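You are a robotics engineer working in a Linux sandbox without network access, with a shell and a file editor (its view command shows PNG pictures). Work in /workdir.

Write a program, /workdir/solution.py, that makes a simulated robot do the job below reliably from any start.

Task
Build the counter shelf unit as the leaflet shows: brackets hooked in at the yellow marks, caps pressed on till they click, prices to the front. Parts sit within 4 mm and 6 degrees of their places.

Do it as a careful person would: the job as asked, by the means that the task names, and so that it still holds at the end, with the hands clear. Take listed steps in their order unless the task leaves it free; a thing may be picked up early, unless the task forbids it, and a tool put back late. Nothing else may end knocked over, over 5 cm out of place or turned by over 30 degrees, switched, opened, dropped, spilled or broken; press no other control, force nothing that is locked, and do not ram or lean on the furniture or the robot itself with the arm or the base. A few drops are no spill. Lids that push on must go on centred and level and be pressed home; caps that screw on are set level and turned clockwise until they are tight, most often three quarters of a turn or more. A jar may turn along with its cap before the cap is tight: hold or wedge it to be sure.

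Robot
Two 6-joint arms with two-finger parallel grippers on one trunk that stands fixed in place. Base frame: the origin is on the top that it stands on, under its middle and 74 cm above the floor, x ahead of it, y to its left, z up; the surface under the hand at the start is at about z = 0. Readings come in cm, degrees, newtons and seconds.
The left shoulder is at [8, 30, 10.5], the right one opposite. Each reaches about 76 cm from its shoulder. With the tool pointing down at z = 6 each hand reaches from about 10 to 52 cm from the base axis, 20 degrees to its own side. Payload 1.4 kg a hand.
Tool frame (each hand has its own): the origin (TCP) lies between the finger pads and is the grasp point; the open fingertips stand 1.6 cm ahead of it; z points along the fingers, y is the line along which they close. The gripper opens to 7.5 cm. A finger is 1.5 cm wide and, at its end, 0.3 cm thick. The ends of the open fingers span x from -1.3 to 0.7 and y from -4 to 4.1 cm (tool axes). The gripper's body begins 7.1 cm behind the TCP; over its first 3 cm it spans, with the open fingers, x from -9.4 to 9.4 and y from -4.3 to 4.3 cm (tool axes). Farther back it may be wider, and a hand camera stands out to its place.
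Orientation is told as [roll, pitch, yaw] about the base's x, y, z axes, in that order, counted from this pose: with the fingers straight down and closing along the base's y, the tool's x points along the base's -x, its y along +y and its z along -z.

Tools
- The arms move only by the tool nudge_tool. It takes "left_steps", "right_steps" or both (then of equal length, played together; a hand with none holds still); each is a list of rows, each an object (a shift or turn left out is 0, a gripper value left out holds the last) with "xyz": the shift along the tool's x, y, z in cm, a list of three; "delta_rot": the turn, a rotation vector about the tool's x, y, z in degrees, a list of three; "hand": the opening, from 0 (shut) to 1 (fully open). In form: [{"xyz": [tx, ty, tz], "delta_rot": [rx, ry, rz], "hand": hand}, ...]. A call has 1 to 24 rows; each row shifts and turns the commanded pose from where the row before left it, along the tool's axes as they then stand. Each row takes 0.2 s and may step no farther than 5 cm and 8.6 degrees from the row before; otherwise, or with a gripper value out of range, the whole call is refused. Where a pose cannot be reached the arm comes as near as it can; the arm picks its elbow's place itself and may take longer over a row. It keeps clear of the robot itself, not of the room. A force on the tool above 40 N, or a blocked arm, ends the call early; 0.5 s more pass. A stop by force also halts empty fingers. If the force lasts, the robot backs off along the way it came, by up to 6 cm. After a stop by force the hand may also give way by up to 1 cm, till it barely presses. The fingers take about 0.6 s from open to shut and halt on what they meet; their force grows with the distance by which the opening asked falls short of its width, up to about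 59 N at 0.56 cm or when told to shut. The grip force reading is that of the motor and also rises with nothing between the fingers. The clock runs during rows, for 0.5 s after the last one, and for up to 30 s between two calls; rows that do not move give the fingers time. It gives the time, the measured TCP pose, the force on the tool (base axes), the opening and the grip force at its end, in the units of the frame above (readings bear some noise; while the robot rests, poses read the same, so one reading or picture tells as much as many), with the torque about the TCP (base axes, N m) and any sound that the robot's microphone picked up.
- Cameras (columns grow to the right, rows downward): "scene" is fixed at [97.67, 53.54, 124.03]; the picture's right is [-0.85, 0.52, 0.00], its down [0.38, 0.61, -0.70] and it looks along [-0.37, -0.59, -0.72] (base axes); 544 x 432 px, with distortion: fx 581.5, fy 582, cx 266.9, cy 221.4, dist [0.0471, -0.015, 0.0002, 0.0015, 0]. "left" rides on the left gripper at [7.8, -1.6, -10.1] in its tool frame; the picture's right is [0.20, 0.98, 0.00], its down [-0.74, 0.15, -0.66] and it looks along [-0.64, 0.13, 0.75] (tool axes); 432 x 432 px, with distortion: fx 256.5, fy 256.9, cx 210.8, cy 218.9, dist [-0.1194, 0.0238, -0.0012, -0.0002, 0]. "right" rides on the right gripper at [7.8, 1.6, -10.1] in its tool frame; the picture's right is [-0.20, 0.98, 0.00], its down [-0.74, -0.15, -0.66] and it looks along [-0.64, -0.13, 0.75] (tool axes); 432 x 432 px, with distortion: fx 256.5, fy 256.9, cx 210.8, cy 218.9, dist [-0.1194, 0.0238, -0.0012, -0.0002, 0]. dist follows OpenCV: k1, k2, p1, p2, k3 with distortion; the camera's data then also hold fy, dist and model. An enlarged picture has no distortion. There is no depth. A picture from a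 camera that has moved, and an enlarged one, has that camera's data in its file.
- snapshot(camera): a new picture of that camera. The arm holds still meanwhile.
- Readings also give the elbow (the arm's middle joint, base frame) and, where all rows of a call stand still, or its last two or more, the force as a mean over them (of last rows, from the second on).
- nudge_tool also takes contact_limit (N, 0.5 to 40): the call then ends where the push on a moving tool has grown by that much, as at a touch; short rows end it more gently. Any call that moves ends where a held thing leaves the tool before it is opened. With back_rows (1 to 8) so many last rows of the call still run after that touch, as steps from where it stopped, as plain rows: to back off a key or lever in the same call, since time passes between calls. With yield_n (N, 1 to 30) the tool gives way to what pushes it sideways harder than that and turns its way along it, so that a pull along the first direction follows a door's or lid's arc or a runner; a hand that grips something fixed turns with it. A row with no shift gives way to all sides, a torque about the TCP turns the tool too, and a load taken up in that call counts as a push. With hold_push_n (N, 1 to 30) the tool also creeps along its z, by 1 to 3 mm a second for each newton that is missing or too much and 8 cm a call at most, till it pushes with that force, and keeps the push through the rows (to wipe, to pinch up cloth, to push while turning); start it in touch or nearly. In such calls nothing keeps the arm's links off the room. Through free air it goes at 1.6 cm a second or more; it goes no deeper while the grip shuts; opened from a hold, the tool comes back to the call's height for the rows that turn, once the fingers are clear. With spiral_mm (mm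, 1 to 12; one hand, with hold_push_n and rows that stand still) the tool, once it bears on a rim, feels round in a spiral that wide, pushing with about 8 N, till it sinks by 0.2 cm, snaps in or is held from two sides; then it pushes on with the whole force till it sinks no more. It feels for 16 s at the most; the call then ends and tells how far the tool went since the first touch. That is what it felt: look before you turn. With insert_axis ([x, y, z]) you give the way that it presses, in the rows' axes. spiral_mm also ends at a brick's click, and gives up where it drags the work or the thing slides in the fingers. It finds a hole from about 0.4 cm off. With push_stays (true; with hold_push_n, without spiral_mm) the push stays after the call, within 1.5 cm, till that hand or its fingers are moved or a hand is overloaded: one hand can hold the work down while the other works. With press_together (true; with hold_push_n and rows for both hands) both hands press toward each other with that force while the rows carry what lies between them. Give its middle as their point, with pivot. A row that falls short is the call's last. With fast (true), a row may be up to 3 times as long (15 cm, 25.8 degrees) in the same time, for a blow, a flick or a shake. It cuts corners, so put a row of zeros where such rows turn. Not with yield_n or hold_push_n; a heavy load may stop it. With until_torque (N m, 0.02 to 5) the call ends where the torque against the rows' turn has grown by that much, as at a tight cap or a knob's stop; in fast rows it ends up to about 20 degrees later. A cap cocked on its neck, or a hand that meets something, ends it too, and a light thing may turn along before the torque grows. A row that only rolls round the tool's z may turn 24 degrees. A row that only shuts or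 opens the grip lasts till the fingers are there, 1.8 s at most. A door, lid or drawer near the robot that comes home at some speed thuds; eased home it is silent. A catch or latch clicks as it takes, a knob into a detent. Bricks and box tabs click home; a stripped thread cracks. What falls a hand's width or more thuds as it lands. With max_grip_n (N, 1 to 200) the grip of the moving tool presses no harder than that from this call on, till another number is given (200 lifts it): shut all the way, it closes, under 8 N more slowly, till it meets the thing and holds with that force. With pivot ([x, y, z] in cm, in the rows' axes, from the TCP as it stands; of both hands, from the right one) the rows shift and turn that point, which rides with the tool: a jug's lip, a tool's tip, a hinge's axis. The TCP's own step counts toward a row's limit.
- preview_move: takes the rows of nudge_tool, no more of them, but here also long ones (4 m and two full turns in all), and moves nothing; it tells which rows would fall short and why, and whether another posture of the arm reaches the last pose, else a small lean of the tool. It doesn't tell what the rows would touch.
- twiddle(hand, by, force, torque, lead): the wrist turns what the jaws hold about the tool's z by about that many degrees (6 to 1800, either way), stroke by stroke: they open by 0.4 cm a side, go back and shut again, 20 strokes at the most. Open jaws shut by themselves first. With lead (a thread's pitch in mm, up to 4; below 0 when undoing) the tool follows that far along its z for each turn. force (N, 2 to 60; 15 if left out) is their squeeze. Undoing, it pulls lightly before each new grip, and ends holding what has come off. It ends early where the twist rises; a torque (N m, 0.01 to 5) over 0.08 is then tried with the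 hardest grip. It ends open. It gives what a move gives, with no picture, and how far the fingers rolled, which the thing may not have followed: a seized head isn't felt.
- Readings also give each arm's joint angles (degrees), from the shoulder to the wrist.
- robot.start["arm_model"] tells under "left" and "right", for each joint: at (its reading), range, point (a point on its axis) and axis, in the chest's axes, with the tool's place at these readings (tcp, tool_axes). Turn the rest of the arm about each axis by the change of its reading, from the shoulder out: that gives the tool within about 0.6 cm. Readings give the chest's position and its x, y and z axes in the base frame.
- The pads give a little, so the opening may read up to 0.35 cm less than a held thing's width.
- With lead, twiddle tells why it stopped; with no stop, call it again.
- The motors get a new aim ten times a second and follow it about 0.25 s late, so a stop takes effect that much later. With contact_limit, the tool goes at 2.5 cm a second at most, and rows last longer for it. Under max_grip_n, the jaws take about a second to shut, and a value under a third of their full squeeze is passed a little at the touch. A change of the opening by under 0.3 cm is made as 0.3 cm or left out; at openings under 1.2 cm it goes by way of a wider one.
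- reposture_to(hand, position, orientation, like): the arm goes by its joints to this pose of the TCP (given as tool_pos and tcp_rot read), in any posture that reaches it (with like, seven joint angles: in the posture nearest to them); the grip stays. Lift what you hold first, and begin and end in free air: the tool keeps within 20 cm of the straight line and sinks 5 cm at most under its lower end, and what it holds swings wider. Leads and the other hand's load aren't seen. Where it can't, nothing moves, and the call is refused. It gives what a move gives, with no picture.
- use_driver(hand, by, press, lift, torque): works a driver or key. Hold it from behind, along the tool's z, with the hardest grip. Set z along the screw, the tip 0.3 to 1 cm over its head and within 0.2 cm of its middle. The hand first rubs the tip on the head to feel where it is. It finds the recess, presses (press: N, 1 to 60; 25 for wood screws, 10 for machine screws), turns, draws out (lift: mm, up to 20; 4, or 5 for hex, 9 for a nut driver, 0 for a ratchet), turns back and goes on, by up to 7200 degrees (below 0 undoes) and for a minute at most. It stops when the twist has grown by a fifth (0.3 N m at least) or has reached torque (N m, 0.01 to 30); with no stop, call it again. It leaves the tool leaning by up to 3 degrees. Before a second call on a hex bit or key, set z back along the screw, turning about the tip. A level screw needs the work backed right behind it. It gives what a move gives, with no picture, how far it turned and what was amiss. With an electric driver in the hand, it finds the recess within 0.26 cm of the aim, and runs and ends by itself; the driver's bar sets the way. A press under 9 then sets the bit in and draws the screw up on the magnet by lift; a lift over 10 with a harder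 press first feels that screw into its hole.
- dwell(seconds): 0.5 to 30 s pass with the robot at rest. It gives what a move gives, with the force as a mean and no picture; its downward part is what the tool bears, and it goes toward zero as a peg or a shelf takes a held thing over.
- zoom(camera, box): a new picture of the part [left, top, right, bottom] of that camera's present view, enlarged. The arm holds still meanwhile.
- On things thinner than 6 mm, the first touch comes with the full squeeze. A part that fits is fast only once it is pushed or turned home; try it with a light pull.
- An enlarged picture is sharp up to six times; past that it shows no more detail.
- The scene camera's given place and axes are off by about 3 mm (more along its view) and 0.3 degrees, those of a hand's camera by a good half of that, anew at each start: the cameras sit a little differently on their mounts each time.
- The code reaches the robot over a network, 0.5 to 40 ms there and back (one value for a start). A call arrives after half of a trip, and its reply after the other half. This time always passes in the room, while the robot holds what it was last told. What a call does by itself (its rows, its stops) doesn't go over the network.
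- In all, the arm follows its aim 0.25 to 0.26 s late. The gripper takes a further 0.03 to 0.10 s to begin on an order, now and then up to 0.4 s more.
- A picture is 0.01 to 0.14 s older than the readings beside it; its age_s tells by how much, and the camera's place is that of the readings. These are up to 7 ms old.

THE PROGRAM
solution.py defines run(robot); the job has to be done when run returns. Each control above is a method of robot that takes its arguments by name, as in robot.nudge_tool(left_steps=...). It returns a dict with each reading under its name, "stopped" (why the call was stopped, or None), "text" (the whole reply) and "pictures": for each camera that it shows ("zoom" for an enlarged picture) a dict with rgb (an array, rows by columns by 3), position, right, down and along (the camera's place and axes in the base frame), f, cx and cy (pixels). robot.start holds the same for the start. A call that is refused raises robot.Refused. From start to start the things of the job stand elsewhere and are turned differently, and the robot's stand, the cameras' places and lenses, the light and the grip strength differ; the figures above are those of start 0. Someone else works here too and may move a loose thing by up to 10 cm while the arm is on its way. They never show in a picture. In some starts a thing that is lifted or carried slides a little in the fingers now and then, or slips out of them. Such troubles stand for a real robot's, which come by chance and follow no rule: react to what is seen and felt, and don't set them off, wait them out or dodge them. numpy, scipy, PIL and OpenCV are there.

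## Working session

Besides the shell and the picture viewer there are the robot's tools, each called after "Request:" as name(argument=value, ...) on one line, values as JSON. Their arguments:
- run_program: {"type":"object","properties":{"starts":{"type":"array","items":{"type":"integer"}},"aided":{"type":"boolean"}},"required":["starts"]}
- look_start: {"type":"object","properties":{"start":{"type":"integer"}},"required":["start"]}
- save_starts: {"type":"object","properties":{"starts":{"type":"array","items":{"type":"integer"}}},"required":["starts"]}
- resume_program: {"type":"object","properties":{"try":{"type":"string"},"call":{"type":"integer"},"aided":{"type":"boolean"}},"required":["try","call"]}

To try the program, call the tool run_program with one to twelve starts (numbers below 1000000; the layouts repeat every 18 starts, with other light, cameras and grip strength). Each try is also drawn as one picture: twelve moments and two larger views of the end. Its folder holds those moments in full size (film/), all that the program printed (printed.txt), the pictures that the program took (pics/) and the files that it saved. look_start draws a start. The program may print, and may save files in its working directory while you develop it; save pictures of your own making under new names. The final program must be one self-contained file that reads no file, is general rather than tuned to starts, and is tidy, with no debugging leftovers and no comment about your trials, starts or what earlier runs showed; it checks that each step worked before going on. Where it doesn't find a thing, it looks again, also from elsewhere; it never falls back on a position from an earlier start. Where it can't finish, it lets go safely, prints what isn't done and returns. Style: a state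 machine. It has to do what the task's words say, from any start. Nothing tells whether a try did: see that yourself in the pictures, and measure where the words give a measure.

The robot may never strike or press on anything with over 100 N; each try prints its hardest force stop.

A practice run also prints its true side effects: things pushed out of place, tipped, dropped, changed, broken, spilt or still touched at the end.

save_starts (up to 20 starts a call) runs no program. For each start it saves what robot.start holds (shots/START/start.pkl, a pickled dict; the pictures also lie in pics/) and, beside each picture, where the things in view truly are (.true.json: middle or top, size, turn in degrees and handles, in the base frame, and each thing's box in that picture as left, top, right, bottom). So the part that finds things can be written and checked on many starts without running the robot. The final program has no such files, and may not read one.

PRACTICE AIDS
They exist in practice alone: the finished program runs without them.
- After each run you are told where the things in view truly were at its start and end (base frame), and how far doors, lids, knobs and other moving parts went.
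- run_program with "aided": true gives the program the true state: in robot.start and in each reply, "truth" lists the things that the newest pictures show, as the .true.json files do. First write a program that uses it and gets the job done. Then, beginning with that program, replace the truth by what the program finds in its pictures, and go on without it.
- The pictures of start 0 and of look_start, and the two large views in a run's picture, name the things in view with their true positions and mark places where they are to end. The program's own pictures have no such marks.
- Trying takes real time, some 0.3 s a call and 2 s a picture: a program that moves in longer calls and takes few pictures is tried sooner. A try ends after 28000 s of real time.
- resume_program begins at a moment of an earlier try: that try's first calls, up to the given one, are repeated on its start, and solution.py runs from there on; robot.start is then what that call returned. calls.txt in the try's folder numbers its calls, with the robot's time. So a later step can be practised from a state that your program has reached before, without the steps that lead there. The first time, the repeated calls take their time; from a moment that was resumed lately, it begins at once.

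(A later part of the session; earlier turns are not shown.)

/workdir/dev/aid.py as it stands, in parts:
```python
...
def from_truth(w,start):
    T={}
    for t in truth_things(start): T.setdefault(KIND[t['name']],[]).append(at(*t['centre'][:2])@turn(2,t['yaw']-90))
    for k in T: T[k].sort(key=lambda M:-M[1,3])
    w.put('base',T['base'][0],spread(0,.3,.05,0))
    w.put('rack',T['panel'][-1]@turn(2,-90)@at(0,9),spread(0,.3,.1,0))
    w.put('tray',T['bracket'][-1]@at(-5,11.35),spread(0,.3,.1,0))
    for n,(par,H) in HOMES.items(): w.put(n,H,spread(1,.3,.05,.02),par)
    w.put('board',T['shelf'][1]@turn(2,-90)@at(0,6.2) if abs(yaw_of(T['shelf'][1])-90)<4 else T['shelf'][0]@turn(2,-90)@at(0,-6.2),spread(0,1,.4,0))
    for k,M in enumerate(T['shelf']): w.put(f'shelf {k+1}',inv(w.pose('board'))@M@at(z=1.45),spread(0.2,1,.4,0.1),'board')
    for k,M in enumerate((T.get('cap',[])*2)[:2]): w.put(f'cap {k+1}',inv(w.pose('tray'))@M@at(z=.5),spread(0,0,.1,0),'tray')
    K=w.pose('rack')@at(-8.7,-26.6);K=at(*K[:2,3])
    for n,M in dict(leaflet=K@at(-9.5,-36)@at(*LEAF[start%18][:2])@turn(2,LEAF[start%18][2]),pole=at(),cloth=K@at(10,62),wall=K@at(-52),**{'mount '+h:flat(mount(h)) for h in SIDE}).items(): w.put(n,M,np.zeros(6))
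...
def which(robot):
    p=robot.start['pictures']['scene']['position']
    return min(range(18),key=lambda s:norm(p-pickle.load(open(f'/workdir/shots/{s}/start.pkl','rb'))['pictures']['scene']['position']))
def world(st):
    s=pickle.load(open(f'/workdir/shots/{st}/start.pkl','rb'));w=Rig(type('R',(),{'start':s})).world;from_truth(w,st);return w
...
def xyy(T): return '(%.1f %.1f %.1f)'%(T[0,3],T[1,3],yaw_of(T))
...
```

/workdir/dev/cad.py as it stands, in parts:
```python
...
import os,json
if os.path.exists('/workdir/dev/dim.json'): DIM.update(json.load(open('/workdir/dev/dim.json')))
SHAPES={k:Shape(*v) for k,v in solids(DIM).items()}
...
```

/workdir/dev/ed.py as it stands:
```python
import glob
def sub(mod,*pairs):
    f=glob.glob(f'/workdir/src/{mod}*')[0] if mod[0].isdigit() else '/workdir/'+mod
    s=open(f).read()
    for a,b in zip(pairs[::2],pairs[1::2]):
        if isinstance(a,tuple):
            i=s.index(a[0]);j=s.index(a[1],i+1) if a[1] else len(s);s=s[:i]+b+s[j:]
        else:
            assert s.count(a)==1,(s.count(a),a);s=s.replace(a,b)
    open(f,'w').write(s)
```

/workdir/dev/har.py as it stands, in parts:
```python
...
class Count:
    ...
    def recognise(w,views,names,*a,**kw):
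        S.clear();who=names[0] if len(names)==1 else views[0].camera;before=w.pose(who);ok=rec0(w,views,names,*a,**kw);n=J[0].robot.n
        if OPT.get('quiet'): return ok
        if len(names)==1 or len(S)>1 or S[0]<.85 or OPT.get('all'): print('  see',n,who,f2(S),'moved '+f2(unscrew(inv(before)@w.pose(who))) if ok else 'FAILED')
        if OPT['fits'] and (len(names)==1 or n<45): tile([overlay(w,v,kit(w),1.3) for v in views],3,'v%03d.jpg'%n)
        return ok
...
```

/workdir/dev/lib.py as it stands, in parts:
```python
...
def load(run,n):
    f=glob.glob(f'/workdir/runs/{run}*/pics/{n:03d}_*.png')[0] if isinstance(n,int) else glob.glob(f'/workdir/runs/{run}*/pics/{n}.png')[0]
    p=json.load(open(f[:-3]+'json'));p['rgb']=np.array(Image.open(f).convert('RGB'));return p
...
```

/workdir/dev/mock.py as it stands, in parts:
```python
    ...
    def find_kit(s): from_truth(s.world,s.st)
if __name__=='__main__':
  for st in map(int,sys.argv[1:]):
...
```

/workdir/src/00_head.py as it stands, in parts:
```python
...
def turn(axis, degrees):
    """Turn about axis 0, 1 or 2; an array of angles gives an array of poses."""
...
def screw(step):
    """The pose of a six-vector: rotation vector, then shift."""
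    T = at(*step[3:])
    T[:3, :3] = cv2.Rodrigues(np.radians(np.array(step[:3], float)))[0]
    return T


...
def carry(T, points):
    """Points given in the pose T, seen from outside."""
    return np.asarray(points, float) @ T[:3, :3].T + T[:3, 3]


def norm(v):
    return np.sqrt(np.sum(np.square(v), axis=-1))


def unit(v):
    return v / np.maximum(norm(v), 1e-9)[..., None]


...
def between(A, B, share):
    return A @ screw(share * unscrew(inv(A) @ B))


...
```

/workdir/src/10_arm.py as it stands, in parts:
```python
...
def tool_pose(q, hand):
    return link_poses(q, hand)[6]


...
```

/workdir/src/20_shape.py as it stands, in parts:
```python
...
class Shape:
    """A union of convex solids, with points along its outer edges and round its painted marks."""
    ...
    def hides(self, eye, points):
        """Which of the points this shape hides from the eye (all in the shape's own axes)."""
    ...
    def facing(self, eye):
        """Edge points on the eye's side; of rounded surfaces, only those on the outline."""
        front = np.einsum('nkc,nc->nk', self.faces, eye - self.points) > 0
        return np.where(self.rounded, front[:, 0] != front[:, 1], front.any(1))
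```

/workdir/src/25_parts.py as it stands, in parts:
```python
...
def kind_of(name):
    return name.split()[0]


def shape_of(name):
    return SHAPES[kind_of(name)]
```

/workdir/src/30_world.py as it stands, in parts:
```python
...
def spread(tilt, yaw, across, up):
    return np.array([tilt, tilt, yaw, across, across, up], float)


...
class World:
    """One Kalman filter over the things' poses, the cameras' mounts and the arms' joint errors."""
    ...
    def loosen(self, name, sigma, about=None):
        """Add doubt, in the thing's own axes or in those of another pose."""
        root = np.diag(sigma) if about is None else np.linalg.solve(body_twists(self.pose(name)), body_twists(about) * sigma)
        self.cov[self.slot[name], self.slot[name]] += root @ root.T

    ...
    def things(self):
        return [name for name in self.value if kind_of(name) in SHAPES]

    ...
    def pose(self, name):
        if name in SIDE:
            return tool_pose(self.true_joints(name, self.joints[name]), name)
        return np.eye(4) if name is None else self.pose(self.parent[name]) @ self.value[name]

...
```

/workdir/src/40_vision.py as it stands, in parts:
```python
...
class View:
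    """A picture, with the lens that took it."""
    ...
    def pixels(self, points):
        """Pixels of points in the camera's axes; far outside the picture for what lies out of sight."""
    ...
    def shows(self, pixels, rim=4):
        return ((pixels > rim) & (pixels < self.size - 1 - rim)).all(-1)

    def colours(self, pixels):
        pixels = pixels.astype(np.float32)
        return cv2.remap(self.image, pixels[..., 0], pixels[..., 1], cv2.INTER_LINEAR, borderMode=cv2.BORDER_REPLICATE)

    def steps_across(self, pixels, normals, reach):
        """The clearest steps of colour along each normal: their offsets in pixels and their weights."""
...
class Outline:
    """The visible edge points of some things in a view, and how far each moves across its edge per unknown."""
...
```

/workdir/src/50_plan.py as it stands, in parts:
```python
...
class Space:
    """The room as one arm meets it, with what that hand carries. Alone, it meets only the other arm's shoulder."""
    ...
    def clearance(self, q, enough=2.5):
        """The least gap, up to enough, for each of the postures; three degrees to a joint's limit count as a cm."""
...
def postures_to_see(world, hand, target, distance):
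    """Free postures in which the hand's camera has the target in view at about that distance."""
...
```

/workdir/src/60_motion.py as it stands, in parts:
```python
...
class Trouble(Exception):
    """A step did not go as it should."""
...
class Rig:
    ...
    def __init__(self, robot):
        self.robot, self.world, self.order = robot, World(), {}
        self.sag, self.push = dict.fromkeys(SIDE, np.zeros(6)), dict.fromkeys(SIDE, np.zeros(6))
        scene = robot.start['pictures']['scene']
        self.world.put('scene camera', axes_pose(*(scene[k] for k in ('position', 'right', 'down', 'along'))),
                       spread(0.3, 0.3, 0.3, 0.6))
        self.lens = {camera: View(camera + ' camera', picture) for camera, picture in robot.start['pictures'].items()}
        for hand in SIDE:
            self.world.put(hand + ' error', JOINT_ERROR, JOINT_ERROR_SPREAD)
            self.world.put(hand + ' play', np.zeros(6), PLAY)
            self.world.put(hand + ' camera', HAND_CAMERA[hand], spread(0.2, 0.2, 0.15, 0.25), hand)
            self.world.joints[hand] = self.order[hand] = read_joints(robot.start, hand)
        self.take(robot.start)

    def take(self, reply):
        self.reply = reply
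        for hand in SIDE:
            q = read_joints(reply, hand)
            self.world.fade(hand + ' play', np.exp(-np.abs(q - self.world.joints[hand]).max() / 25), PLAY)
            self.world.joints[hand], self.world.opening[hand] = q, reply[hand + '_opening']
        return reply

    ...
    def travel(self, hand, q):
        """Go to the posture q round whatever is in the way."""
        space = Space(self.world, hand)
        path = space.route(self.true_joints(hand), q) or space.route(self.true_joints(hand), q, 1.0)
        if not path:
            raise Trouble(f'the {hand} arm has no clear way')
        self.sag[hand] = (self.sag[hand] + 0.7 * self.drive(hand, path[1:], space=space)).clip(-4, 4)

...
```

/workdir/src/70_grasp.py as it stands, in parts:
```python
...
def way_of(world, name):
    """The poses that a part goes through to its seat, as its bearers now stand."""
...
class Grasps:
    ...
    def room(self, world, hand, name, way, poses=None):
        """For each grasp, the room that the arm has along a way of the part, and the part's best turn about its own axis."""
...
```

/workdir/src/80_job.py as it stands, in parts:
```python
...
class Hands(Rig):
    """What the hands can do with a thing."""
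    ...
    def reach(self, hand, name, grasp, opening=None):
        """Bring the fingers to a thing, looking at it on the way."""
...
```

View /workdir/tmp/a.png

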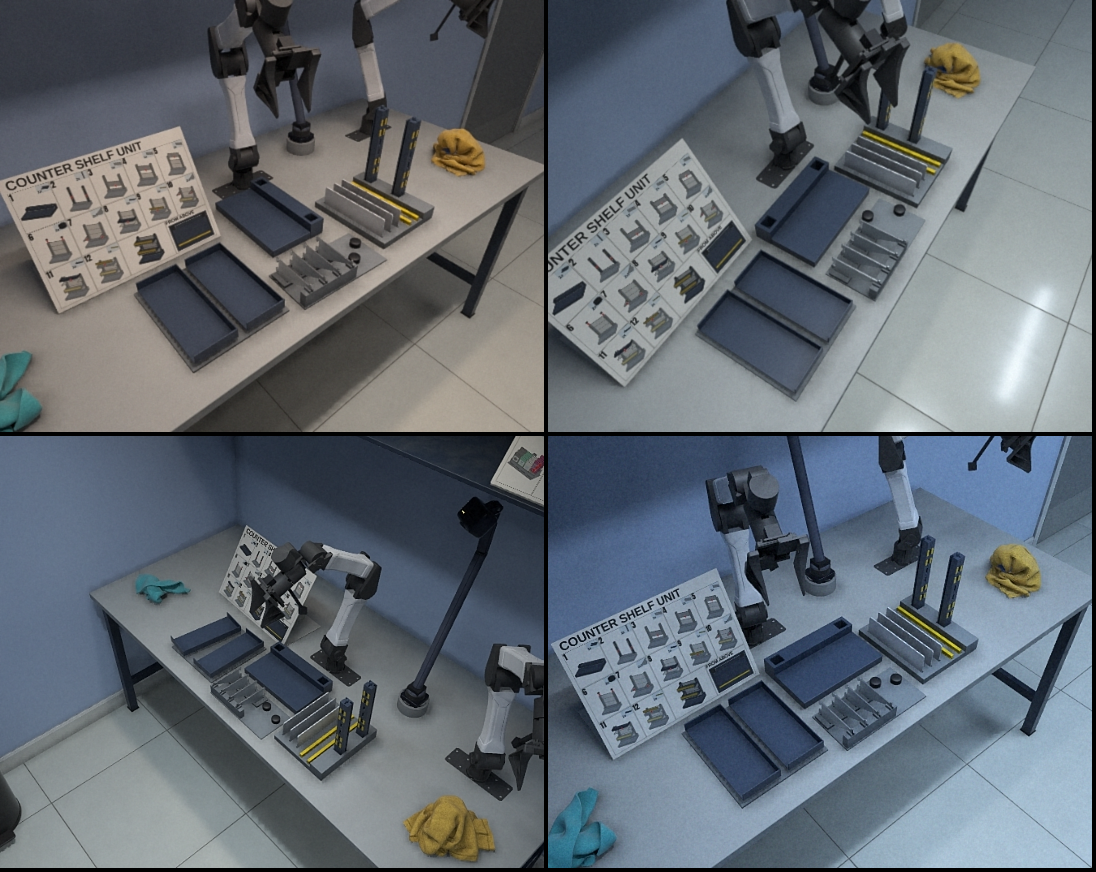

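```bash
cd /workdir && cat > src/45_search.py <<'E'


# ---------------------------------------------------------------- searching a picture for a thing

def group_of(name):
    """A thing and the parts that come in it, with their poses in its axes."""
    return {name: np.eye(4), **{part: T for part, (holder, T) in HOMES.items() if holder == name}}


def unexplained(world, view, width):
    """A mask of the view, without the arms and without the edges of known things."""
    mask = np.ones(view.rgb.shape[:2], np.float32)
    spots = [(pixel, width) for pixel in Outline(world, view, world.things(), 3).pixels]
    for hand in SIDE:
        centres, radii = world.arm(hand)
        centres = carry(inv(world.pose(view.camera)), centres)
        spots += [(view.pixels(c), view.focal[0] * r / c[2]) for c, r in zip(centres, radii) if c[2] > r + 4]
    for pixel, radius in spots:
        cv2.circle(mask, tuple(pixel.round().astype(int).tolist()), int(radius + 0.5), 0, -1)
    return mask


def edge_field(view, mask, pixels):
    """For a grid on a level plane, the edge through each cell: a complex number with twice the angle of its normal."""
    image = view.colours(pixels)
    slope = cv2.Sobel(image, cv2.CV_32F, 0, 1, scale=1 / 8) + 1j * cv2.Sobel(image, cv2.CV_32F, 1, 0, scale=1 / 8)
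    square = (slope ** 2).sum(2)
    a, b, power = (cv2.GaussianBlur(v, (0, 0), 1.0) for v in (square.real, square.imag, (np.abs(slope) ** 2).sum(2)))
    free = cv2.remap(mask, *np.moveaxis(pixels.astype(np.float32), 2, 0), cv2.INTER_LINEAR)
    return (free * (a + 1j * b) / (power + (4 * view.grain + 0.04 * image.mean(2)) ** 2)).astype(np.complex64)


def level_edges(members, eye, spacing):
    """Points along the level edges that the eye sees of some shapes, and the edges' directions as complex numbers."""
    rows = []
    for shape, T in members:
        tangents = shape.tangents @ T[:3, :3].T
        keep = shape.facing(carry(inv(T), eye)) & (np.abs(tangents[:, 2]) < 0.9) & (shape.rank % int(spacing / Shape.STEP) == 0)
        rows.append(np.c_[carry(T, shape.points[keep]), carry(T, (shape.points + 0.02 * shape.outward)[keep]), tangents[keep]])
    rows = np.concatenate(rows)
    for shape, T in members:
        rows = rows[~shape.hides(carry(inv(T), eye), carry(inv(T), rows[:, 3:6]))]
    points, tangents = rows[:, :3], rows[:, 6:]
    run = unit(tangents - (points - eye) * tangents[:, 2:] / (points - eye)[:, 2:])
    return points, run[:, 0] + 1j * run[:, 1]


def likely_poses(world, view, name, rests, middle, span, count=5):
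    """The likeliest poses of a thing that lies in one of its resting poses within the span of a point."""
    camera, size = world.pose(view.camera), norm(shape_of(name).high - shape_of(name).low)
    cell = np.clip(size / 100, 0.12, 0.4)
    rim, cells = int((size + 8) / cell), int(span / cell)
    line = cell * np.arange(-cells - rim, cells + rim + 1)
    grid = box(middle[0] + line, middle[1] + line, (0,)).reshape(len(line), len(line), 3)
    mask = unexplained(world, view, 0.3 * view.focal[0] / norm(camera[:3, 3] - middle) + 1)
    fields, found = {}, []
    for rest, yaw in itertools.product(rests, np.arange(0, 360, np.clip(90 / size, 3, 30))):
        T = turn(2, yaw) @ rest
        members = [(shape_of(part), T @ home) for part, home in group_of(name).items()]
        points, runs = level_edges(members, camera[:3, 3] - (*middle[:2], 0), 6 * cell)
        score = np.zeros((cells + 1, cells + 1), np.complex64)
        for (i, j, k), run in zip(np.round(points / cell).astype(int) + (rim, rim, 0), runs):
            if k not in fields:
                fields[k] = edge_field(view, mask, view.pixels(carry(inv(camera), grid + k * cell * UP)))
            score -= fields[k][i:i + 2 * cells + 1:2, j:j + 2 * cells + 1:2] * np.complex64(run ** -2 / (len(points) + 5))
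        score = np.ascontiguousarray(score.real)
        peaks = np.argwhere((score == cv2.dilate(score, np.ones((9, 9)))) & (score > 0.7 * score.max()))
        found += [(score[tuple(peak)], at(*grid[tuple(2 * peak + rim)]) @ T) for peak in peaks]
    poses, marks = [], shape_of(name).middle if name.startswith('cap') else shape_of(name).bounds
    for score, T in sorted(found, key=lambda item: -item[0]):
        if len(poses) < count and all(np.max(norm(carry(T, marks) - carry(other, marks))) > 2.5 for _, other in poses):
            poses.append((score, T))
    return poses
E
cat > dev/t8.py <<'E'
import sys
from aid import *
class Fake:
    Refused=KeyError
    def __init__(s,n):
        if n>=18: s.start,s.reply,s.P=pickle.load(open(glob.glob(f'/workdir/runs/*_start{n}/mosaic.pk')[0],'rb'))
        else: s.start=s.reply=pickle.load(open(f'/workdir/shots/{n}/start.pkl','rb'));s.P=[s.start['pictures']['scene']]
    def snapshot(s,camera): return {'pictures':{camera:s.P[0]}}
    def zoom(s,camera,box):
        p=s.P[0];k=544/(box[2]-box[0]);f=p['f']*k;cx=(p['cx']-box[0])*k;cy=(p['cy']-box[1])*k
        u,v=np.meshgrid(np.arange(544),np.arange(432));R=np.dstack([(u-cx)/f,(v-cy)/f,np.ones(u.shape)]);im=np.zeros((432,544,3),np.uint8)
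        for q in s.P:
            V=View('x',q);px=V.pixels(R).astype(np.float32);ok=V.shows(px,1);im[ok]=cv2.remap(q['rgb'],px[...,0],px[...,1],cv2.INTER_LINEAR)[ok]
        return {'pictures':{'zoom':dict(rgb=im,f=f,cx=cx,cy=cy)}}
if __name__=='__main__':
  for n in map(int,sys.argv[1:]):
    R=Fake(n);job=Job(R);job.take(R.reply);w=job.world;tw=world(n%18);w.put('pole',at(),np.zeros(6))
    C=w.pose('scene camera');mid=C[:3,3]-C[:3,2]*C[2,3]/C[2,2];print(n,mid.round(),xyy(tw.pose('base')))
    for name in ('rack','tray','base','shelf 1','leaflet','cap 1'):
        t=time.time();v=job.snapshot('scene');m,sp=mid,60
        if name=='cap 1': m,sp=carry(tw.pose('tray'),(5,5,0)),16;v=job.zoom('scene',box((-sp,sp),(-sp,sp),(0,))+m)
        P=likely_poses(w,v,name,[at(z={'shelf 1':1.4,'cap 1':.4}.get(name,0))],m,sp)
        def err(T): return min((norm(carry(T,shape_of(o).bounds*(name!='cap 1'))-carry(tw.pose(o),shape_of(o).bounds*(name!='cap 1'))).max()) for o in tw.things() if kind_of(o)==kind_of(name))
        print('  ',name,' '.join('%.2f/%.1f'%(s,err(T)) for s,T in P),'%.1fs'%(time.time()-t),flush=True)
E
cd dev; (timeout 500 python t8.py 19 21 0 > o0 2>&1 &) ; timeout 500 python t8.py 24 27 35 > o1 2>&1; sleep 5; cat o0 o1
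```

```text
19 [ 27. -37.   0.] (25.8 -36.4 -91.0)
   rack 0.44/1.3 0.38/3.8 0.33/3.8 0.32/5.8 0.31/40.9 4.8s
   tray 0.32/1.7 0.27/64.0 0.27/28.3 0.27/56.2 0.27/56.4 4.6s
   base 0.65/1.6 0.46/27.1 0.45/59.0 0.44/4.1 0.43/27.6 1.5s
   shelf 1 0.72/0.7 0.70/0.7 0.61/41.9 0.61/27.9 0.61/30.1 1.9s
   leaflet 0.68/1.2 0.65/85.8 0.62/90.7 0.62/100.5 0.61/104.0 2.0s
   cap 1 0.79/0.8 0.58/0.8 0.5s
21 [ 23. -43.   0.] (22.8 -41.5 0.0)
   rack 0.47/0.8 0.35/3.6 0.34/3.1 0.30/5.9 0.29/38.7 4.7s
   tray 0.34/0.4 0.32/30.7 0.29/4.7 0.28/40.2 0.28/4.1 5.2s
   base 0.72/1.1 0.48/76.1 0.46/46.3 0.46/56.5 0.45/47.9 1.0s
   shelf 1 0.72/0.9 0.71/0.9 0.69/43.5 0.65/27.6 0.65/27.6 2.1s
   leaflet 0.64/2.1 0.48/61.2 0.47/56.9 0.46/51.5 0.46/51.4 2.9s
   cap 1 0.78/1.0 0.77/0.8 0.5s
0 [ 35. -49.   0.] (32.8 -36.5 0.0)
   rack 0.42/1.1 0.32/2.9 0.31/34.0 0.30/3.8 0.29/38.2 3.8s
   tray 0.36/1.5 0.31/54.9 0.31/46.4 0.29/27.7 0.29/58.9 4.4s
   base 0.50/0.9 0.50/50.7 0.49/50.9 0.47/52.6 0.40/52.0 1.0s
   shelf 1 0.67/1.1 0.62/54.7 0.61/61.3 0.58/59.4 0.57/45.7 1.4s
   leaflet 0.60/1.6 0.57/93.2 0.55/90.3 0.54/91.1 0.54/114.0 2.3s
   cap 1 0.77/0.6 0.75/0.5 0.2s
24 [ 21. -49.   0.] (23.8 -36.1 1.0)
   rack 0.42/0.9 0.31/4.5 0.30/2.5 0.29/37.5 0.28/33.5 4.8s
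   tray 0.30/1.0 0.30/56.5 0.29/47.7 0.29/52.4 0.28/60.6 4.7s
   base 0.70/1.0 0.52/51.4 0.50/51.7 0.46/53.3 0.43/86.5 1.2s
   shelf 1 0.67/1.1 0.62/56.1 0.60/28.1 0.58/1.4 0.56/28.6 1.4s
   leaflet 0.64/108.3 0.64/111.8 0.62/94.2 0.62/89.3 0.62/97.0 2.3s
   cap 1 0.81/1.0 0.73/0.9 0.5s
27 [ 25. -22.   0.] (27.8 -21.5 0.0)
   rack 0.43/2.5 0.38/3.3 0.34/5.0 0.32/6.4 0.30/40.1 3.9s
   tray 0.31/46.6 0.30/2.1 0.27/42.1 0.26/28.7 0.26/51.2 5.6s
   base 0.69/2.3 0.45/47.1 0.44/85.3 0.43/72.6 0.42/44.6 1.1s
   shelf 1 0.68/2.0 0.64/1.6 0.63/58.0 0.61/41.0 0.61/56.4 2.1s
   leaflet 0.65/3.3 0.57/113.3 0.55/118.1 0.55/111.9 0.53/90.5 2.8s
   cap 1 0.78/1.8 0.78/1.9 0.7s
35 [ 25. -51.   0.] (27.8 -36.5 0.0)
   rack 0.40/0.8 0.33/37.8 0.32/33.2 0.32/4.5 0.31/37.0 3.7s
   tray 0.35/1.5 0.31/51.2 0.30/47.0 0.30/55.3 0.29/50.6 4.0s
   base 0.68/1.0 0.50/51.5 0.49/51.4 0.43/53.4 0.42/77.5 1.0s
   shelf 1 0.64/1.4 0.63/44.1 0.60/27.6 0.59/55.3 0.56/61.5 1.5s
   leaflet 0.83/134.0 0.82/124.9 0.81/112.0 0.81/105.1 0.79/95.5 2.1s
   cap 1 0.80/1.0 0.79/1.0 0.5s
```

```bash
cd /workdir && python - <<'E'
import sys;sys.path.insert(0,'dev')
from ed import sub
sub('45',"(power + (4 * view.grain","(cv2.dilate(power, None) + (3 * view.grain","0.04 * image.mean(2)","0.03 * image.mean(2)",
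("        score = np.zeros((cells","        peaks ="),"""        ways = (np.real((runs * np.exp(-1j * np.radians(yaw))) ** 2) > -0.9).astype(int)
        scores, counts = np.zeros((2, cells + 1, cells + 1), np.complex64), np.bincount(ways, minlength=2) + 2
        for (i, j, k), run, way in zip(np.round(points / cell).astype(int) + (rim, rim, 0), runs, ways):
            if k not in fields:
                fields[k] = edge_field(view, mask, view.pixels(carry(inv(camera), grid + k * cell * UP)))
            scores[way] -= fields[k][i:i + 2 * cells + 1:2, j:j + 2 * cells + 1:2] * np.complex64(run ** -2)
        score = np.float32(scores.real.sum(0) / counts.sum() + (scores.real / counts[:, None, None]).min(0))
""","6 * cell)","4 * cell)")
E
cd dev; (timeout 500 python t8.py 19 21 0 > o0 2>&1 &) ; timeout 500 python t8.py 24 27 35 > o1 2>&1; sleep 5; cat o0 o1
```

```text
19 [ 27. -37.   0.] (25.8 -36.4 -91.0)
   rack 0.71/2.0 0.53/3.8 0.46/6.2 0.46/39.8 0.45/3.5 4.1s
   tray 0.59/1.1 0.49/27.7 0.48/48.4 0.46/51.3 0.45/55.4 4.5s
   base 0.92/1.0 0.72/29.9 0.71/37.3 0.69/58.4 0.60/60.5 1.3s
   shelf 1 1.14/0.7 1.13/1.4 1.01/27.9 1.00/27.9 0.92/41.9 1.9s
   leaflet 0.99/3.0 0.73/52.5 0.67/4.0 0.64/108.2 0.63/84.1 2.8s
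   cap 1 1.41/0.8 0.99/0.8 0.4s
21 [ 23. -43.   0.] (22.8 -41.5 0.0)
   rack 0.76/0.8 0.49/38.0 0.47/5.9 0.46/5.7 0.44/3.7 3.7s
   tray 0.57/1.0 0.48/57.6 0.48/4.6 0.47/39.9 0.44/57.5 4.4s
   base 1.20/1.1 0.77/56.4 0.72/47.7 0.70/2.0 0.66/46.3 1.3s
   shelf 1 1.08/42.9 1.07/0.9 1.06/27.6 1.06/0.9 1.00/27.9 2.2s
   leaflet 0.93/1.4 0.73/109.6 0.71/56.9 0.68/56.5 0.68/62.5 3.7s
   cap 1 1.37/1.0 1.27/0.8 0.5s
0 [ 35. -49.   0.] (32.8 -36.5 0.0)
   rack 0.65/0.3 0.49/34.0 0.46/33.4 0.45/33.3 0.43/2.9 4.0s
   tray 0.71/0.9 0.51/5.0 0.48/3.5 0.47/40.4 0.46/57.8 4.6s
   base 0.74/50.9 0.67/50.7 0.67/52.8 0.64/1.3 0.63/52.6 1.6s
   shelf 1 1.05/0.9 0.94/28.4 0.86/70.0 0.85/61.1 0.84/45.7 3.0s
   leaflet 0.82/1.4 0.70/2.6 0.69/104.7 0.68/111.8 0.67/100.2 3.0s
   cap 1 1.35/0.6 1.31/0.8 0.2s
24 [ 21. -49.   0.] (23.8 -36.1 1.0)
   rack 0.67/1.0 0.51/37.7 0.49/34.3 0.47/33.5 0.45/78.8 4.2s
   tray 0.50/1.0 0.46/2.9 0.45/16.4 0.44/52.6 0.42/12.9 4.7s
   base 1.02/1.6 0.74/51.4 0.69/51.7 0.66/44.4 0.63/53.8 1.4s
   shelf 1 1.08/1.3 1.04/1.6 1.04/29.0 0.98/27.6 0.97/27.2 2.2s
   leaflet 0.88/111.8 0.85/99.5 0.82/97.5 0.80/109.3 0.75/44.2 2.9s
   cap 1 1.33/1.0 1.17/0.9 0.5s
27 [ 25. -22.   0.] (27.8 -21.5 0.0)
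   rack 0.61/2.5 0.47/7.2 0.46/4.5 0.43/52.4 0.42/3.3 3.5s
   tray 0.59/2.1 0.44/5.9 0.43/46.4 0.41/3.3 0.41/60.0 4.2s
   base 1.11/2.0 0.71/47.1 0.68/57.5 0.63/47.7 0.63/37.1 1.3s
   shelf 1 1.10/2.8 1.00/29.6 0.97/1.7 0.96/58.0 0.95/41.7 1.9s
   leaflet 1.01/3.6 0.83/119.4 0.80/114.4 0.79/112.6 0.78/120.4 3.9s
   cap 1 1.36/1.8 1.18/1.9 0.5s
35 [ 25. -51.   0.] (27.8 -36.5 0.0)
   rack 0.60/0.7 0.48/34.8 0.45/34.6 0.44/44.9 0.44/40.5 4.6s
   tray 0.52/1.4 0.48/55.2 0.47/51.2 0.44/41.5 0.43/11.4 4.8s
   base 1.03/1.6 0.77/51.4 0.69/3.0 0.67/34.9 0.67/52.0 2.3s
   shelf 1 1.06/1.4 0.99/27.6 0.97/28.1 0.96/1.4 0.84/43.1 2.5s
   leaflet 1.23/134.0 1.17/105.1 1.15/97.6 0.95/101.0 0.88/111.2 3.1s
   cap 1 1.34/1.0 1.28/1.0 0.5s
```

```bash
cd /workdir && for r in 034 035 036; do ./lg $r | grep -A14 -E '== [0-9]+ back_up' | cut -c1-140 | tail -n 32; done; ./lg 034 | grep -E '^==' | head -12 | tr '\n' ' '
```

```text
--
== 1310 back_up ['upright 1'] t1511
  reach right base [ -6.24 -11.5    3.7    0.    90.    30.  ] [ 35. -11. 139.  33. -24. -50.]
  grip 1311 right 0.0 41.7
  see 1314 base 0.93 moved -0.06 0.19 0.06 0.00 0.00 0.02
   gl 1315 settle r err -0.14 0.03 -0.07 | -0.00 0.06 0.04 F [-0.  0. -1.] 
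   gl 1316 settle r err -0.06 0.05 -0.03 | -0.00 0.06 0.04 F [ 0.  0. -0.] 
  see 1317 base 0.96 moved -0.10 -0.07 -0.15 0.01 -0.02 0.01
   gl 1318 reach r err -0.05 -0.09 -0.04 | -0.23 0.52 -0.21 F [-1. -0. -0.] 
  reach left base [ -6.24  11.5    3.7    0.   270.    10.  ] [-48.   4. 123.  46.   7.  43.]
  grip 1319 left 0.0 42.2
  see 1322 base 0.91 moved 0.01 -0.09 0.14 -0.01 0.01 0.00
   gl 1323 settle l err 0.03 -0.09 0.02 | 0.08 -0.01 -0.19 F [-1. -0.  1.] 
  see 1324 base 0.89 moved 0.02 0.05 0.19 -0.01 0.07 -0.00
   gl 1325 reach l err 0.02 -0.03 0.15 | 0.09 -0.04 -0.14 F [-0. -1.  1.] 
   gl 1326 back_up r err -0.87 -0.30 -0.13 | -0.57 2.19 0.45 F [ 5. -1. -1.] [-7.  0.  0.]
--
== 1349 back_up ['upright 1'] t1554
== 1349 pick ['upright 1'] t1554
  reach left upright 1 [  0.   0.  14.   0. 270.  70.] [-23.  18. 100.  10.  56.  33.]
  see 1354 upright 1 0.92 moved 0.04 0.04 0.74 -0.10 -0.06 -0.19
   gl 1355 settle l err 0.10 -0.09 0.36 | -0.45 -0.17 -0.34 F [-1. -0. -1.] 
   gl 1356 settle l err 0.08 0.02 -0.10 | -0.10 0.07 -0.01 F [-1.  0. -1.] 
   gl 1357 settle l err -0.03 0.08 -0.24 | 0.25 0.45 0.15 F [1. 0. 0.] 
   gl 1358 settle l err 0.09 -0.10 -0.06 | -0.00 -0.26 0.01 F [-0.  0. -0.] 
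   gl 1359 settle l err -0.05 -0.01 -0.18 | 0.15 0.32 0.02 F [ 0.  1. -1.] 
   gl 1360 settle l err 0.06 -0.00 0.01 | 0.12 -0.13 0.13 F [ 1. -0. -1.] 
  see 1361 upright 1 0.95 moved -0.01 -0.05 0.02 -0.03 0.03 -0.00
   gl 1362 reach l err -0.07 0.22 0.28 | 0.04 -0.23 -0.13 F [ 0. -0.  0.] 
  grip 1363 left 2.59 53.9
   gl 1364 pick l err -0.14 0.15 -1.42 | 1.17 1.12 0.33 F [ 0. -1. -3.] 
== 1364 bring ['upright 1'] t1578
  see 110 left camera 0.00 0.00 0.00 FAILED
  see 110 base 0.91 moved -0.33 -0.05 0.45 -0.05 0.08 -0.05
  see 113 base 0.94 moved -0.00 -0.16 0.12 0.02 -0.05 -0.00
   gl 114 reach l err -0.04 -0.03 -0.07 | 0.27 0.46 -0.18 F [ 0. -0.  0.] 
  see 144 base 0.92 moved -0.18 -0.14 -2.16 0.87 0.26 0.00
== 144 back_up ['upright 1'] t216
  reach right base [ -6.24 -11.5    3.7    0.    90.    30.  ] [ 35. -12. 139.  33. -23. -49.]
  grip 145 right 0.0 41.6
  see 148 base 0.95 moved 0.26 0.17 -0.15 0.01 -0.00 -0.00
  see 151 base 0.97 moved 0.16 -0.04 -0.08 -0.02 -0.02 0.00
   gl 152 reach r err 0.04 -0.00 0.02 | 0.04 -0.14 0.10 F [-1.  0. -1.] 
  reach left base [ -6.24  11.5    3.7    0.   270.    10.  ] [-47.   5. 121.  47.   7.  45.]
  grip 153 left 0.0 41.0
  see 156 base 0.92 moved -0.41 0.01 0.22 0.02 0.01 -0.01
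  see 159 base 0.93 moved -0.03 0.07 0.10 -0.02 0.01 -0.01
   gl 160 reach l err 0.09 0.07 -0.03 | -0.03 -0.07 0.28 F [-0.  1. -1.] 
  see 175 base 0.91 moved -0.26 -0.09 -1.54 0.33 -0.04 -0.01
== 175 back_up ['upright 1'] t250
== 175 pick ['upright 1'] t250
  reach left upright 1 [  0.   0.  14.   0. 270.  70.] [-23.  18. 101.   9.  56.  32.]
  see 180 upright 1 0.93 moved 0.03 0.04 0.39 -0.07 -0.03 -0.09
  see 186 upright 1 0.96 moved -0.01 -0.08 0.24 -0.01 0.02 0.00
   gl 187 reach l err -0.12 -0.01 0.23 | -0.21 -0.27 -0.18 F [0. 0. 0.] 
  grip 188 left 2.59 54.1
   gl 189 pick l err -0.04 0.15 -0.26 | 0.56 0.61 0.27 F [ 1.  0. -2.] 
== 189 bring ['upright 1'] t274
  see 191 upright 1 0.88 moved 0.11 0.33 0.20 0.04 -0.06 -0.26
== 191 offer ['upright 1'] t274
  see 195 upright 1 0.91 moved 0.07 -0.07 -0.14 -0.01 0.15 0.03
  see 199 upright 1 0.94 moved -0.13 0.25 0.04 -0.02 -0.07 -0.04
  see 207 upright 1 0.95 moved 0.01 0.02 -0.01 -0.00 0.03 0.05
  see 210 upright 1 0.95 moved -0.04 0.05 0.04 0.00 -0.01 -0.02
== 99 back_up ['upright 1'] t160 == 138 back_up ['upright 1'] t210 == 178 back_up ['upright 1'] t255 == 221 back_up ['upright 1'] t303 == 262 back_up ['upright 1'] t349 == 302 back_up ['upright 1'] t394 == 343 back_up ['upright 1'] t439 == 382 back_up ['upright 1'] t483 == 423 back_up ['upright 1'] t528 == 461 back_up ['upright 1'] t571 == 502 back_up ['upright 1'] t616 == 542 back_up ['upright 1'] t661 
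```

```bash
cd /workdir && cp -r src tmp/src_v1 && python - <<'E'
import sys;sys.path.insert(0,'dev')
from ed import sub
sub('00',"import copy\n","import collections\nimport copy\n")
sub('25',"    'board': Shape([box((-13, 13), (-12.25, 12.25), (0, 0.55))]),\n","",
"the tray brackets, the board shelves.","the tray brackets.","'cloth': Shape","'clutter': Shape",
"box((-0.8, 3.2), (-13.04, 2.95), (0.49, 1.28))","box((-0.8, 3.9), (-13.04, 2.95), (0.49, 1.1))")
sub('30',"""        for name, slot in self.slot.items():
            value = self.value[name]
            self.value[name] = value @ screw(step[slot]) if value.ndim == 2 else value + step[slot]
""","""        for name, value in self.value.items():
            own = step[self.slot[name]]
            self.value[name] = value @ screw(own) if value.ndim == 2 else value + own
""","""    def swap(self, first, second):""","""    def forget(self, name):
        self.value.pop(name, None)
        self.parent[name] = None

    def swap(self, first, second):""")
sub('40',"""    return best is not None
""","""    return need - 0.05 if best else 0.0
""",'The world takes the best fit, if that meets the needed share."""','Take the best fit and give its share, or 0 if none meets the need."""')
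sub('45',('def group_of','def unexplained'),'',
"def likely_poses(world, view, name, rests, middle, span, count=5):","def likely_poses(world, view, members, rests, middle, span, count=5):",
'''"""The likeliest poses of a thing that lies in one of its resting poses within the span of a point."""
    camera, size = world.pose(view.camera), norm(shape_of(name).high - shape_of(name).low)
''','''"""Scores and poses for a thing, with the members that ride on it, in one of its resting poses within the span of a point."""
    name, camera = next(iter(members)), world.pose(view.camera)
    size = norm(shape_of(name).high - shape_of(name).low)
""".replace('"""','')'''.split('""".replace')[0],
"""        members = [(shape_of(part), T @ home) for part, home in group_of(name).items()]
        points, runs = level_edges(members,""","""        shapes = [(shape_of(part), T @ home) for part, home in members.items()]
        points, runs = level_edges(shapes,""",
"def level_edges(members,","def level_edges(shapes,","    rows = []\n    for shape, T in members:","    rows = []\n    for shape, T in shapes:",
"    for shape, T in members:\n        rows = rows[","    for shape, T in shapes:\n        rows = rows[")
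sub('60',"""        self.robot, self.world, self.order = robot, World(), {}
""","""        self.robot, self.world, self.order, self.clicked = robot, World(), {}, False
""","""    def true_joints(self, hand):""","""    def call(self, control, **arguments):
        try:
            reply = getattr(self.robot, control)(**arguments)
        except self.robot.Refused as refusal:
            raise Trouble(f'{control} was refused: {refusal}') from refusal
        self.clicked |= any(line.startswith('heard') and ('snap' in line or 'click' in line) for line in reply['text'].splitlines())
        return reply

    def true_joints(self, hand):""",
"self.robot.reposture_to(hand","self.call('reposture_to', hand","self.robot.nudge_tool(**","self.call('nudge_tool', **",
"self.robot.snapshot(camera","self.call('snapshot', camera","self.robot.zoom(camera","self.call('zoom', camera")
sub('70',"[(-0.76, 0, z) for z in np.linspace(26.6, 4.48 + 7 * k, 4 - k)]","[(-0.76, 0, 26.6), (-0.76, 0, 4.48 + 7 * k)]",
"(1.3, 0, z + 0.9)","(1.15, 0, z + 0.9)",
"    return GRASPS[kind_of(name)].room(world, hand, name, way_of(world, name), poses)",
"""    *way, last, seat = way_of(world, name)
    way += [between(last, seat, share) for share in np.linspace(0, 1, int(norm((seat - last)[:3, 3]) / 9) + 2)]
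    return GRASPS[kind_of(name)].room(world, hand, name, way, poses)""")
E
cat > src/78_eyes.py <<'E'


# ---------------------------------------------------------------- finding and measuring things

REST = {'right': np.array([-15, -20, 80, 60, 0, 0.0]), 'left': np.array([40, -20, 80, 60, 0, 0.0])}
SURROUNDINGS = ('leaflet', 'pole', 'mount', 'clutter', 'wall')
STANCE = {'shelf': (1.35, spread(0.5, 2, 0.5, 0.3)), 'cap': (0.4, spread(0.2, 0, 0.4, 0.3))}  # height and doubt of loose parts


def corners_of(world, names):
    return np.concatenate([carry(world.pose(name), shape_of(name).bounds) for name in names])


def around(points, margin):
    return (np.reshape(points, (-1, 1, 3)) + box(*[(-margin, margin)] * 3)).reshape(-1, 3)


class Eyes(Rig):
    """What the cameras can tell of a thing."""

    def kit(self):
        return [name for name in self.world.things() if kind_of(name) not in SURROUNDINGS]

    def rest(self, hand):
        if np.abs(self.true_joints(hand) - REST[hand]).max() > 6:
            self.travel(hand, REST[hand])

    def align(self, view, names):
        """Fit a view to things whose places are known. For a hand's camera, that tells where the arm truly is."""
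        hand = view.camera.split()[0]

        def doubt(size):
            self.world.loosen(hand + ' error', size * JOINT_ERROR_SPREAD)
            self.world.loosen(hand + ' play', 2 * size * PLAY)
        if names and hand in SIDE:
            recognise(self.world, [view], names, doubt, (0, 0.3, 1), 0.78)
        elif names:
            recognise(self.world, [view], names)

    def look(self, name, cameras, points=None, size=1.0):
        """Measure a thing anew, after those around it. It may have slid, on its seat or between the pads."""
        world = self.world
        points = around(corners_of(world, [name]), 1.5) if points is None else points
        views = [self.zoom(camera, points) for camera in cameras]
        others = [other for other in self.kit() if other != name]
        for other in others:
            world.loosen(other, spread(0.03, 0.05, 0.015, 0.01))
        for view in views[::-1]:
            self.align(view, others)

        def doubt(factor):
            if world.parent[name] in SIDE:
                world.loosen(name, factor * size * np.array([0.5, 2, 0.5, 0.2, 0.02, 0.2]), world.pose(world.parent[name]) @ PAD)
            else:
                world.loosen(name, factor * size * spread(0.3, 0.5, 0.15, 0.03))
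        if not recognise(world, views, [name], doubt, (1, 4), 0.6):
            raise Trouble(f'the {name} is not where it was thought to be')

    def search(self, camera, members, middle, span):
        """Search one camera's view for the first of the members, on which the others ride, and take up the best match."""
        name, best = next(iter(members)), (0, None)
        height, doubt = STANCE.get(kind_of(name), (0, spread(0, 2, 0.5, 0)))
        wide = self.zoom(camera, middle + box((-span, span), (-span, span), (0,)))
        self.align(wide, self.kit())
        options = likely_poses(self.world, wide, members, [at(z=height)], middle, span)
        for score, T in options:
            if 1 + score / 2 < best[0]:
                break
            trial = copy.deepcopy(self.world)
            for part, home in members.items():
                trial.put(part, home, spread(0.7, 0.3, 0.05, 0.02), name)
            trial.put(name, T, doubt * (1 if self.kit() else 2.5))
            share = fit(trial, [self.zoom(camera, around(corners_of(trial, members), 2))], list(members))
            if share > 0.7 and share + score / 2 > best[0]:
                best = share + score / 2, trial
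        if best[1]:
            vars(self.world).update(vars(best[1]))
        return best[1] is not None

    def find(self, members, middle, span):
        """Search with the scene's camera and, if that fails, with the nearer hand's from several sides."""
        hand = 'left' if middle[1] > 0 else 'right'
        for part in members:
            self.world.forget(part)
        for turn_taken in range(4):
            if any(self.search(camera, members, middle, span) for camera in ['scene'] + [hand] * bool(turn_taken)):
                return
            options = postures_to_see(self.world, hand, middle, 50, floor=30)
            self.travel(hand, options[RNG.integers(len(options))])
        raise Trouble(f'the {next(iter(members))} cannot be found')

    def find_kit(self):
        """Find whatever is not known yet."""
        world, camera = self.world, self.world.pose('scene camera')
        middle = camera[:3, 3] - camera[:3, 2] * camera[2, 3] / camera[2, 2]
        for name in ('rack', 'base', 'tray', 'shelf 1', 'shelf 2', 'cap 1', 'cap 2', 'leaflet'):
            members = {name: np.eye(4), **{part: T for part, (holder, T) in HOMES.items() if holder == name}}
            if name not in world.value and name.startswith('cap'):
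                self.find(members, carry(world.pose('tray'), (5, 5, 0)), 20)
            elif name not in world.value:
                self.find(members, middle, 55)
        x, y = world.pose('rack')[:2, 3]
        world.put('clutter', at(x, y + 35), np.zeros(6))

    def take_stock(self):
        """Check that the things on the table are where they were, and find again those that are not."""
        world = self.world
        view = self.zoom('scene', corners_of(world, self.kit()))
        for name in [name for name in self.kit() if world.parent[name] is None]:
            members = {name: np.eye(4), **{part: inv(world.pose(name)) @ world.pose(part) for part in world.riders(name)}}
            outline = Outline(world, view, list(members), 3)
            places, weights = view.steps_across(outline.pixels, outline.normals, 3) if len(outline.points) > 10 else (0, np.ones((1, 1)))
            if ((weights * (np.abs(places) < 1.2)).max(1) > 0.15).mean() < 0.6:
                self.find_again(name, members)
E
python - <<'E'
import sys;sys.path.insert(0,'/workdir/dev')
from ed import sub
sub('50',"def postures_to_see(world, hand, target, distance):","def postures_to_see(world, hand, target, distance, floor=0):","gaps = Space(world, hand).clearance(q, 4)","gaps = Space(world, hand).clearance(q, 4) + np.minimum(tool_pose(q, hand)[:, 2, 3] - floor, 0)")
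sub('80',("REST = {","SLACK ="),"",("def corners_of","class Hands"),"","class Hands(Rig)","class Hands(Eyes)",("    def kit(self)","    def reach("),"")
E
cat > dev/t9.py <<'E'
import sys,lib
from t8 import *
f0=lib.fit
def fit(w,views,names,*a,**k):
    r=f0(w,views,names,*a,**k)
    if sys._getframe(1).f_code.co_name=='search':
        name=names[0];T=w.pose(name);B=shape_of(name).bounds*(name[:3]!='cap');e=min(norm(carry(T,B)-carry(tw.pose(o),B)).max() for o in tw.things() if kind_of(o)==kind_of(name))
        L.setdefault(name,[]).append('%.2f/%.2f%s'%(sys._getframe(1).f_locals['score'],r,'*%.1f'%e if e<4 else ''))
    return r
lib.fit=fit
for n in map(int,sys.argv[1:]):
    R=Fake(n);job=Job(R);job.take(R.reply);w=job.world;tw=world(n%18);w.put('pole',at(),np.zeros(6));L={};t=time.time()
    def find(m,a,b):
        if not job.search('scene',m,a,b): print('  MISSED',next(iter(m)))
    job.find=find;job.find_kit()
    print(n,'%.0fs'%(time.time()-t));[print('  ',k,' '.join(v)) for k,v in L.items()]
E
python - <<'E'
import sys;sys.path.insert(0,'/workdir/dev')
from ed import sub
sub('dev/t8.py',"return {'pictures':{camera:s.P[0]}}","return {'text':'','pictures':{camera:s.P[0]}}","return {'pictures':{'zoom'","return {'text':'','pictures':{'zoom'")
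sub('dev/aid.py',("    w.put('board'","    K=w.pose"),"""    for k,M in enumerate(T['shelf']): w.put(f'shelf {k+1}',M@at(z=1.45),spread(0.2,1,.4,0.1))
    for k,M in enumerate((T.get('cap',[])*2)[:2]): w.put(f'cap {k+1}',M@at(z=.5),spread(0,0,.1,0))
""","cloth=K","clutter=K","'cloth'","'clutter'")
E
cd dev; (timeout 500 python t9.py 19 21 > o0 2>&1 &) ; timeout 500 python t9.py 24 27 35 > o1 2>&1; sleep 1; cat o0 o1
```

```text
19 27s
   rack 0.75/0.94*0.6 0.65/0.93*0.7
   base 0.95/0.97*0.7
   tray 0.63/0.93*0.9
   shelf 1 1.14/0.81*3.3 1.14/0.79 1.13/0.88*0.7 1.08/0.95*0.6 1.08/0.62
   shelf 2 1.14/0.88*0.8 1.04/0.84*2.9 1.02/0.68 0.96/0.70
   cap 1 1.08/0.85*0.8 0.88/0.85*0.8
   cap 2 0.86/0.88*0.8
   leaflet 1.22/0.89*1.3
21 26s
   rack 0.75/0.93*0.2
   base 1.08/0.97*0.4
   tray 0.59/0.95*0.2 0.51/0.80
   shelf 1 1.20/0.99*0.9 1.19/0.71
   shelf 2 1.13/0.88*0.4 1.11/0.64 1.10/0.88*1.6 0.99/0.75 0.95/0.78
   cap 1 1.18/0.88*0.6 0.97/0.86*0.6
   cap 2 0.97/0.86*0.5
   leaflet 0.86/0.84*0.8 0.76/0.71 0.75/0.83*0.8 0.65/0.79*3.6 0.64/0.69
24 28s
   rack 0.62/0.93*0.7 0.54/0.51 0.51/0.47 0.51/0.42
   base 0.85/0.97*0.8
   tray 0.55/0.96*1.0 0.47/0.33
   shelf 1 1.07/0.94*1.1 0.99/0.77 0.98/0.95*1.0 0.95/0.54
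   shelf 2 0.96/0.96*1.2
   cap 1 1.41/0.88*1.1
   cap 2 1.03/0.88*1.2
   leaflet 0.83/0.74*1.4 0.83/0.45 0.78/0.42 0.76/0.64 0.71/0.72*1.4
27 28s
   rack 0.59/0.94*0.6 0.55/0.94*0.5 0.53/0.31 0.48/0.63*2.3
   base 1.14/0.98*0.4
   tray 0.53/0.94*0.6 0.45/0.22 0.43/0.41 0.43/0.72
   shelf 1 1.20/0.79*2.2 1.19/0.76 1.19/0.82*2.4 1.18/0.75 1.07/0.98*0.7
   shelf 2 1.07/0.88*0.6 1.07/0.70 0.99/0.69 0.97/0.85*3.6 0.90/0.67
   cap 1 1.02/0.88*0.6
   cap 2 0.77/0.88*0.6 0.57/0.43*2.1
   leaflet 0.98/0.88*2.0 0.95/0.48
35 24s
   rack 0.68/0.93*1.2 0.55/0.44
   base 0.86/0.96*1.3
   tray 0.60/0.94*1.2 0.51/0.54
   shelf 1 1.06/0.71 1.04/0.93*1.3 1.01/0.90 0.97/0.93*1.0 0.93/0.78
   shelf 2 0.98/0.94*1.3
   cap 1 1.38/0.85*1.1
   cap 2 0.92/0.89*1.1
   leaflet 1.23/0.76 1.22/0.64 1.20/0.57 0.94/0.77 0.94/0.68Traceback (most recent call last):
  File "<stdin>", line 4, in <module>
  File "/workdir/dev/ed.py", line 9, in sub
    assert s.count(a)==1,(s.count(a),a);s=s.replace(a,b)
           ^^^^^^^^^^^^^
AssertionError: (2, "'cloth'")
```

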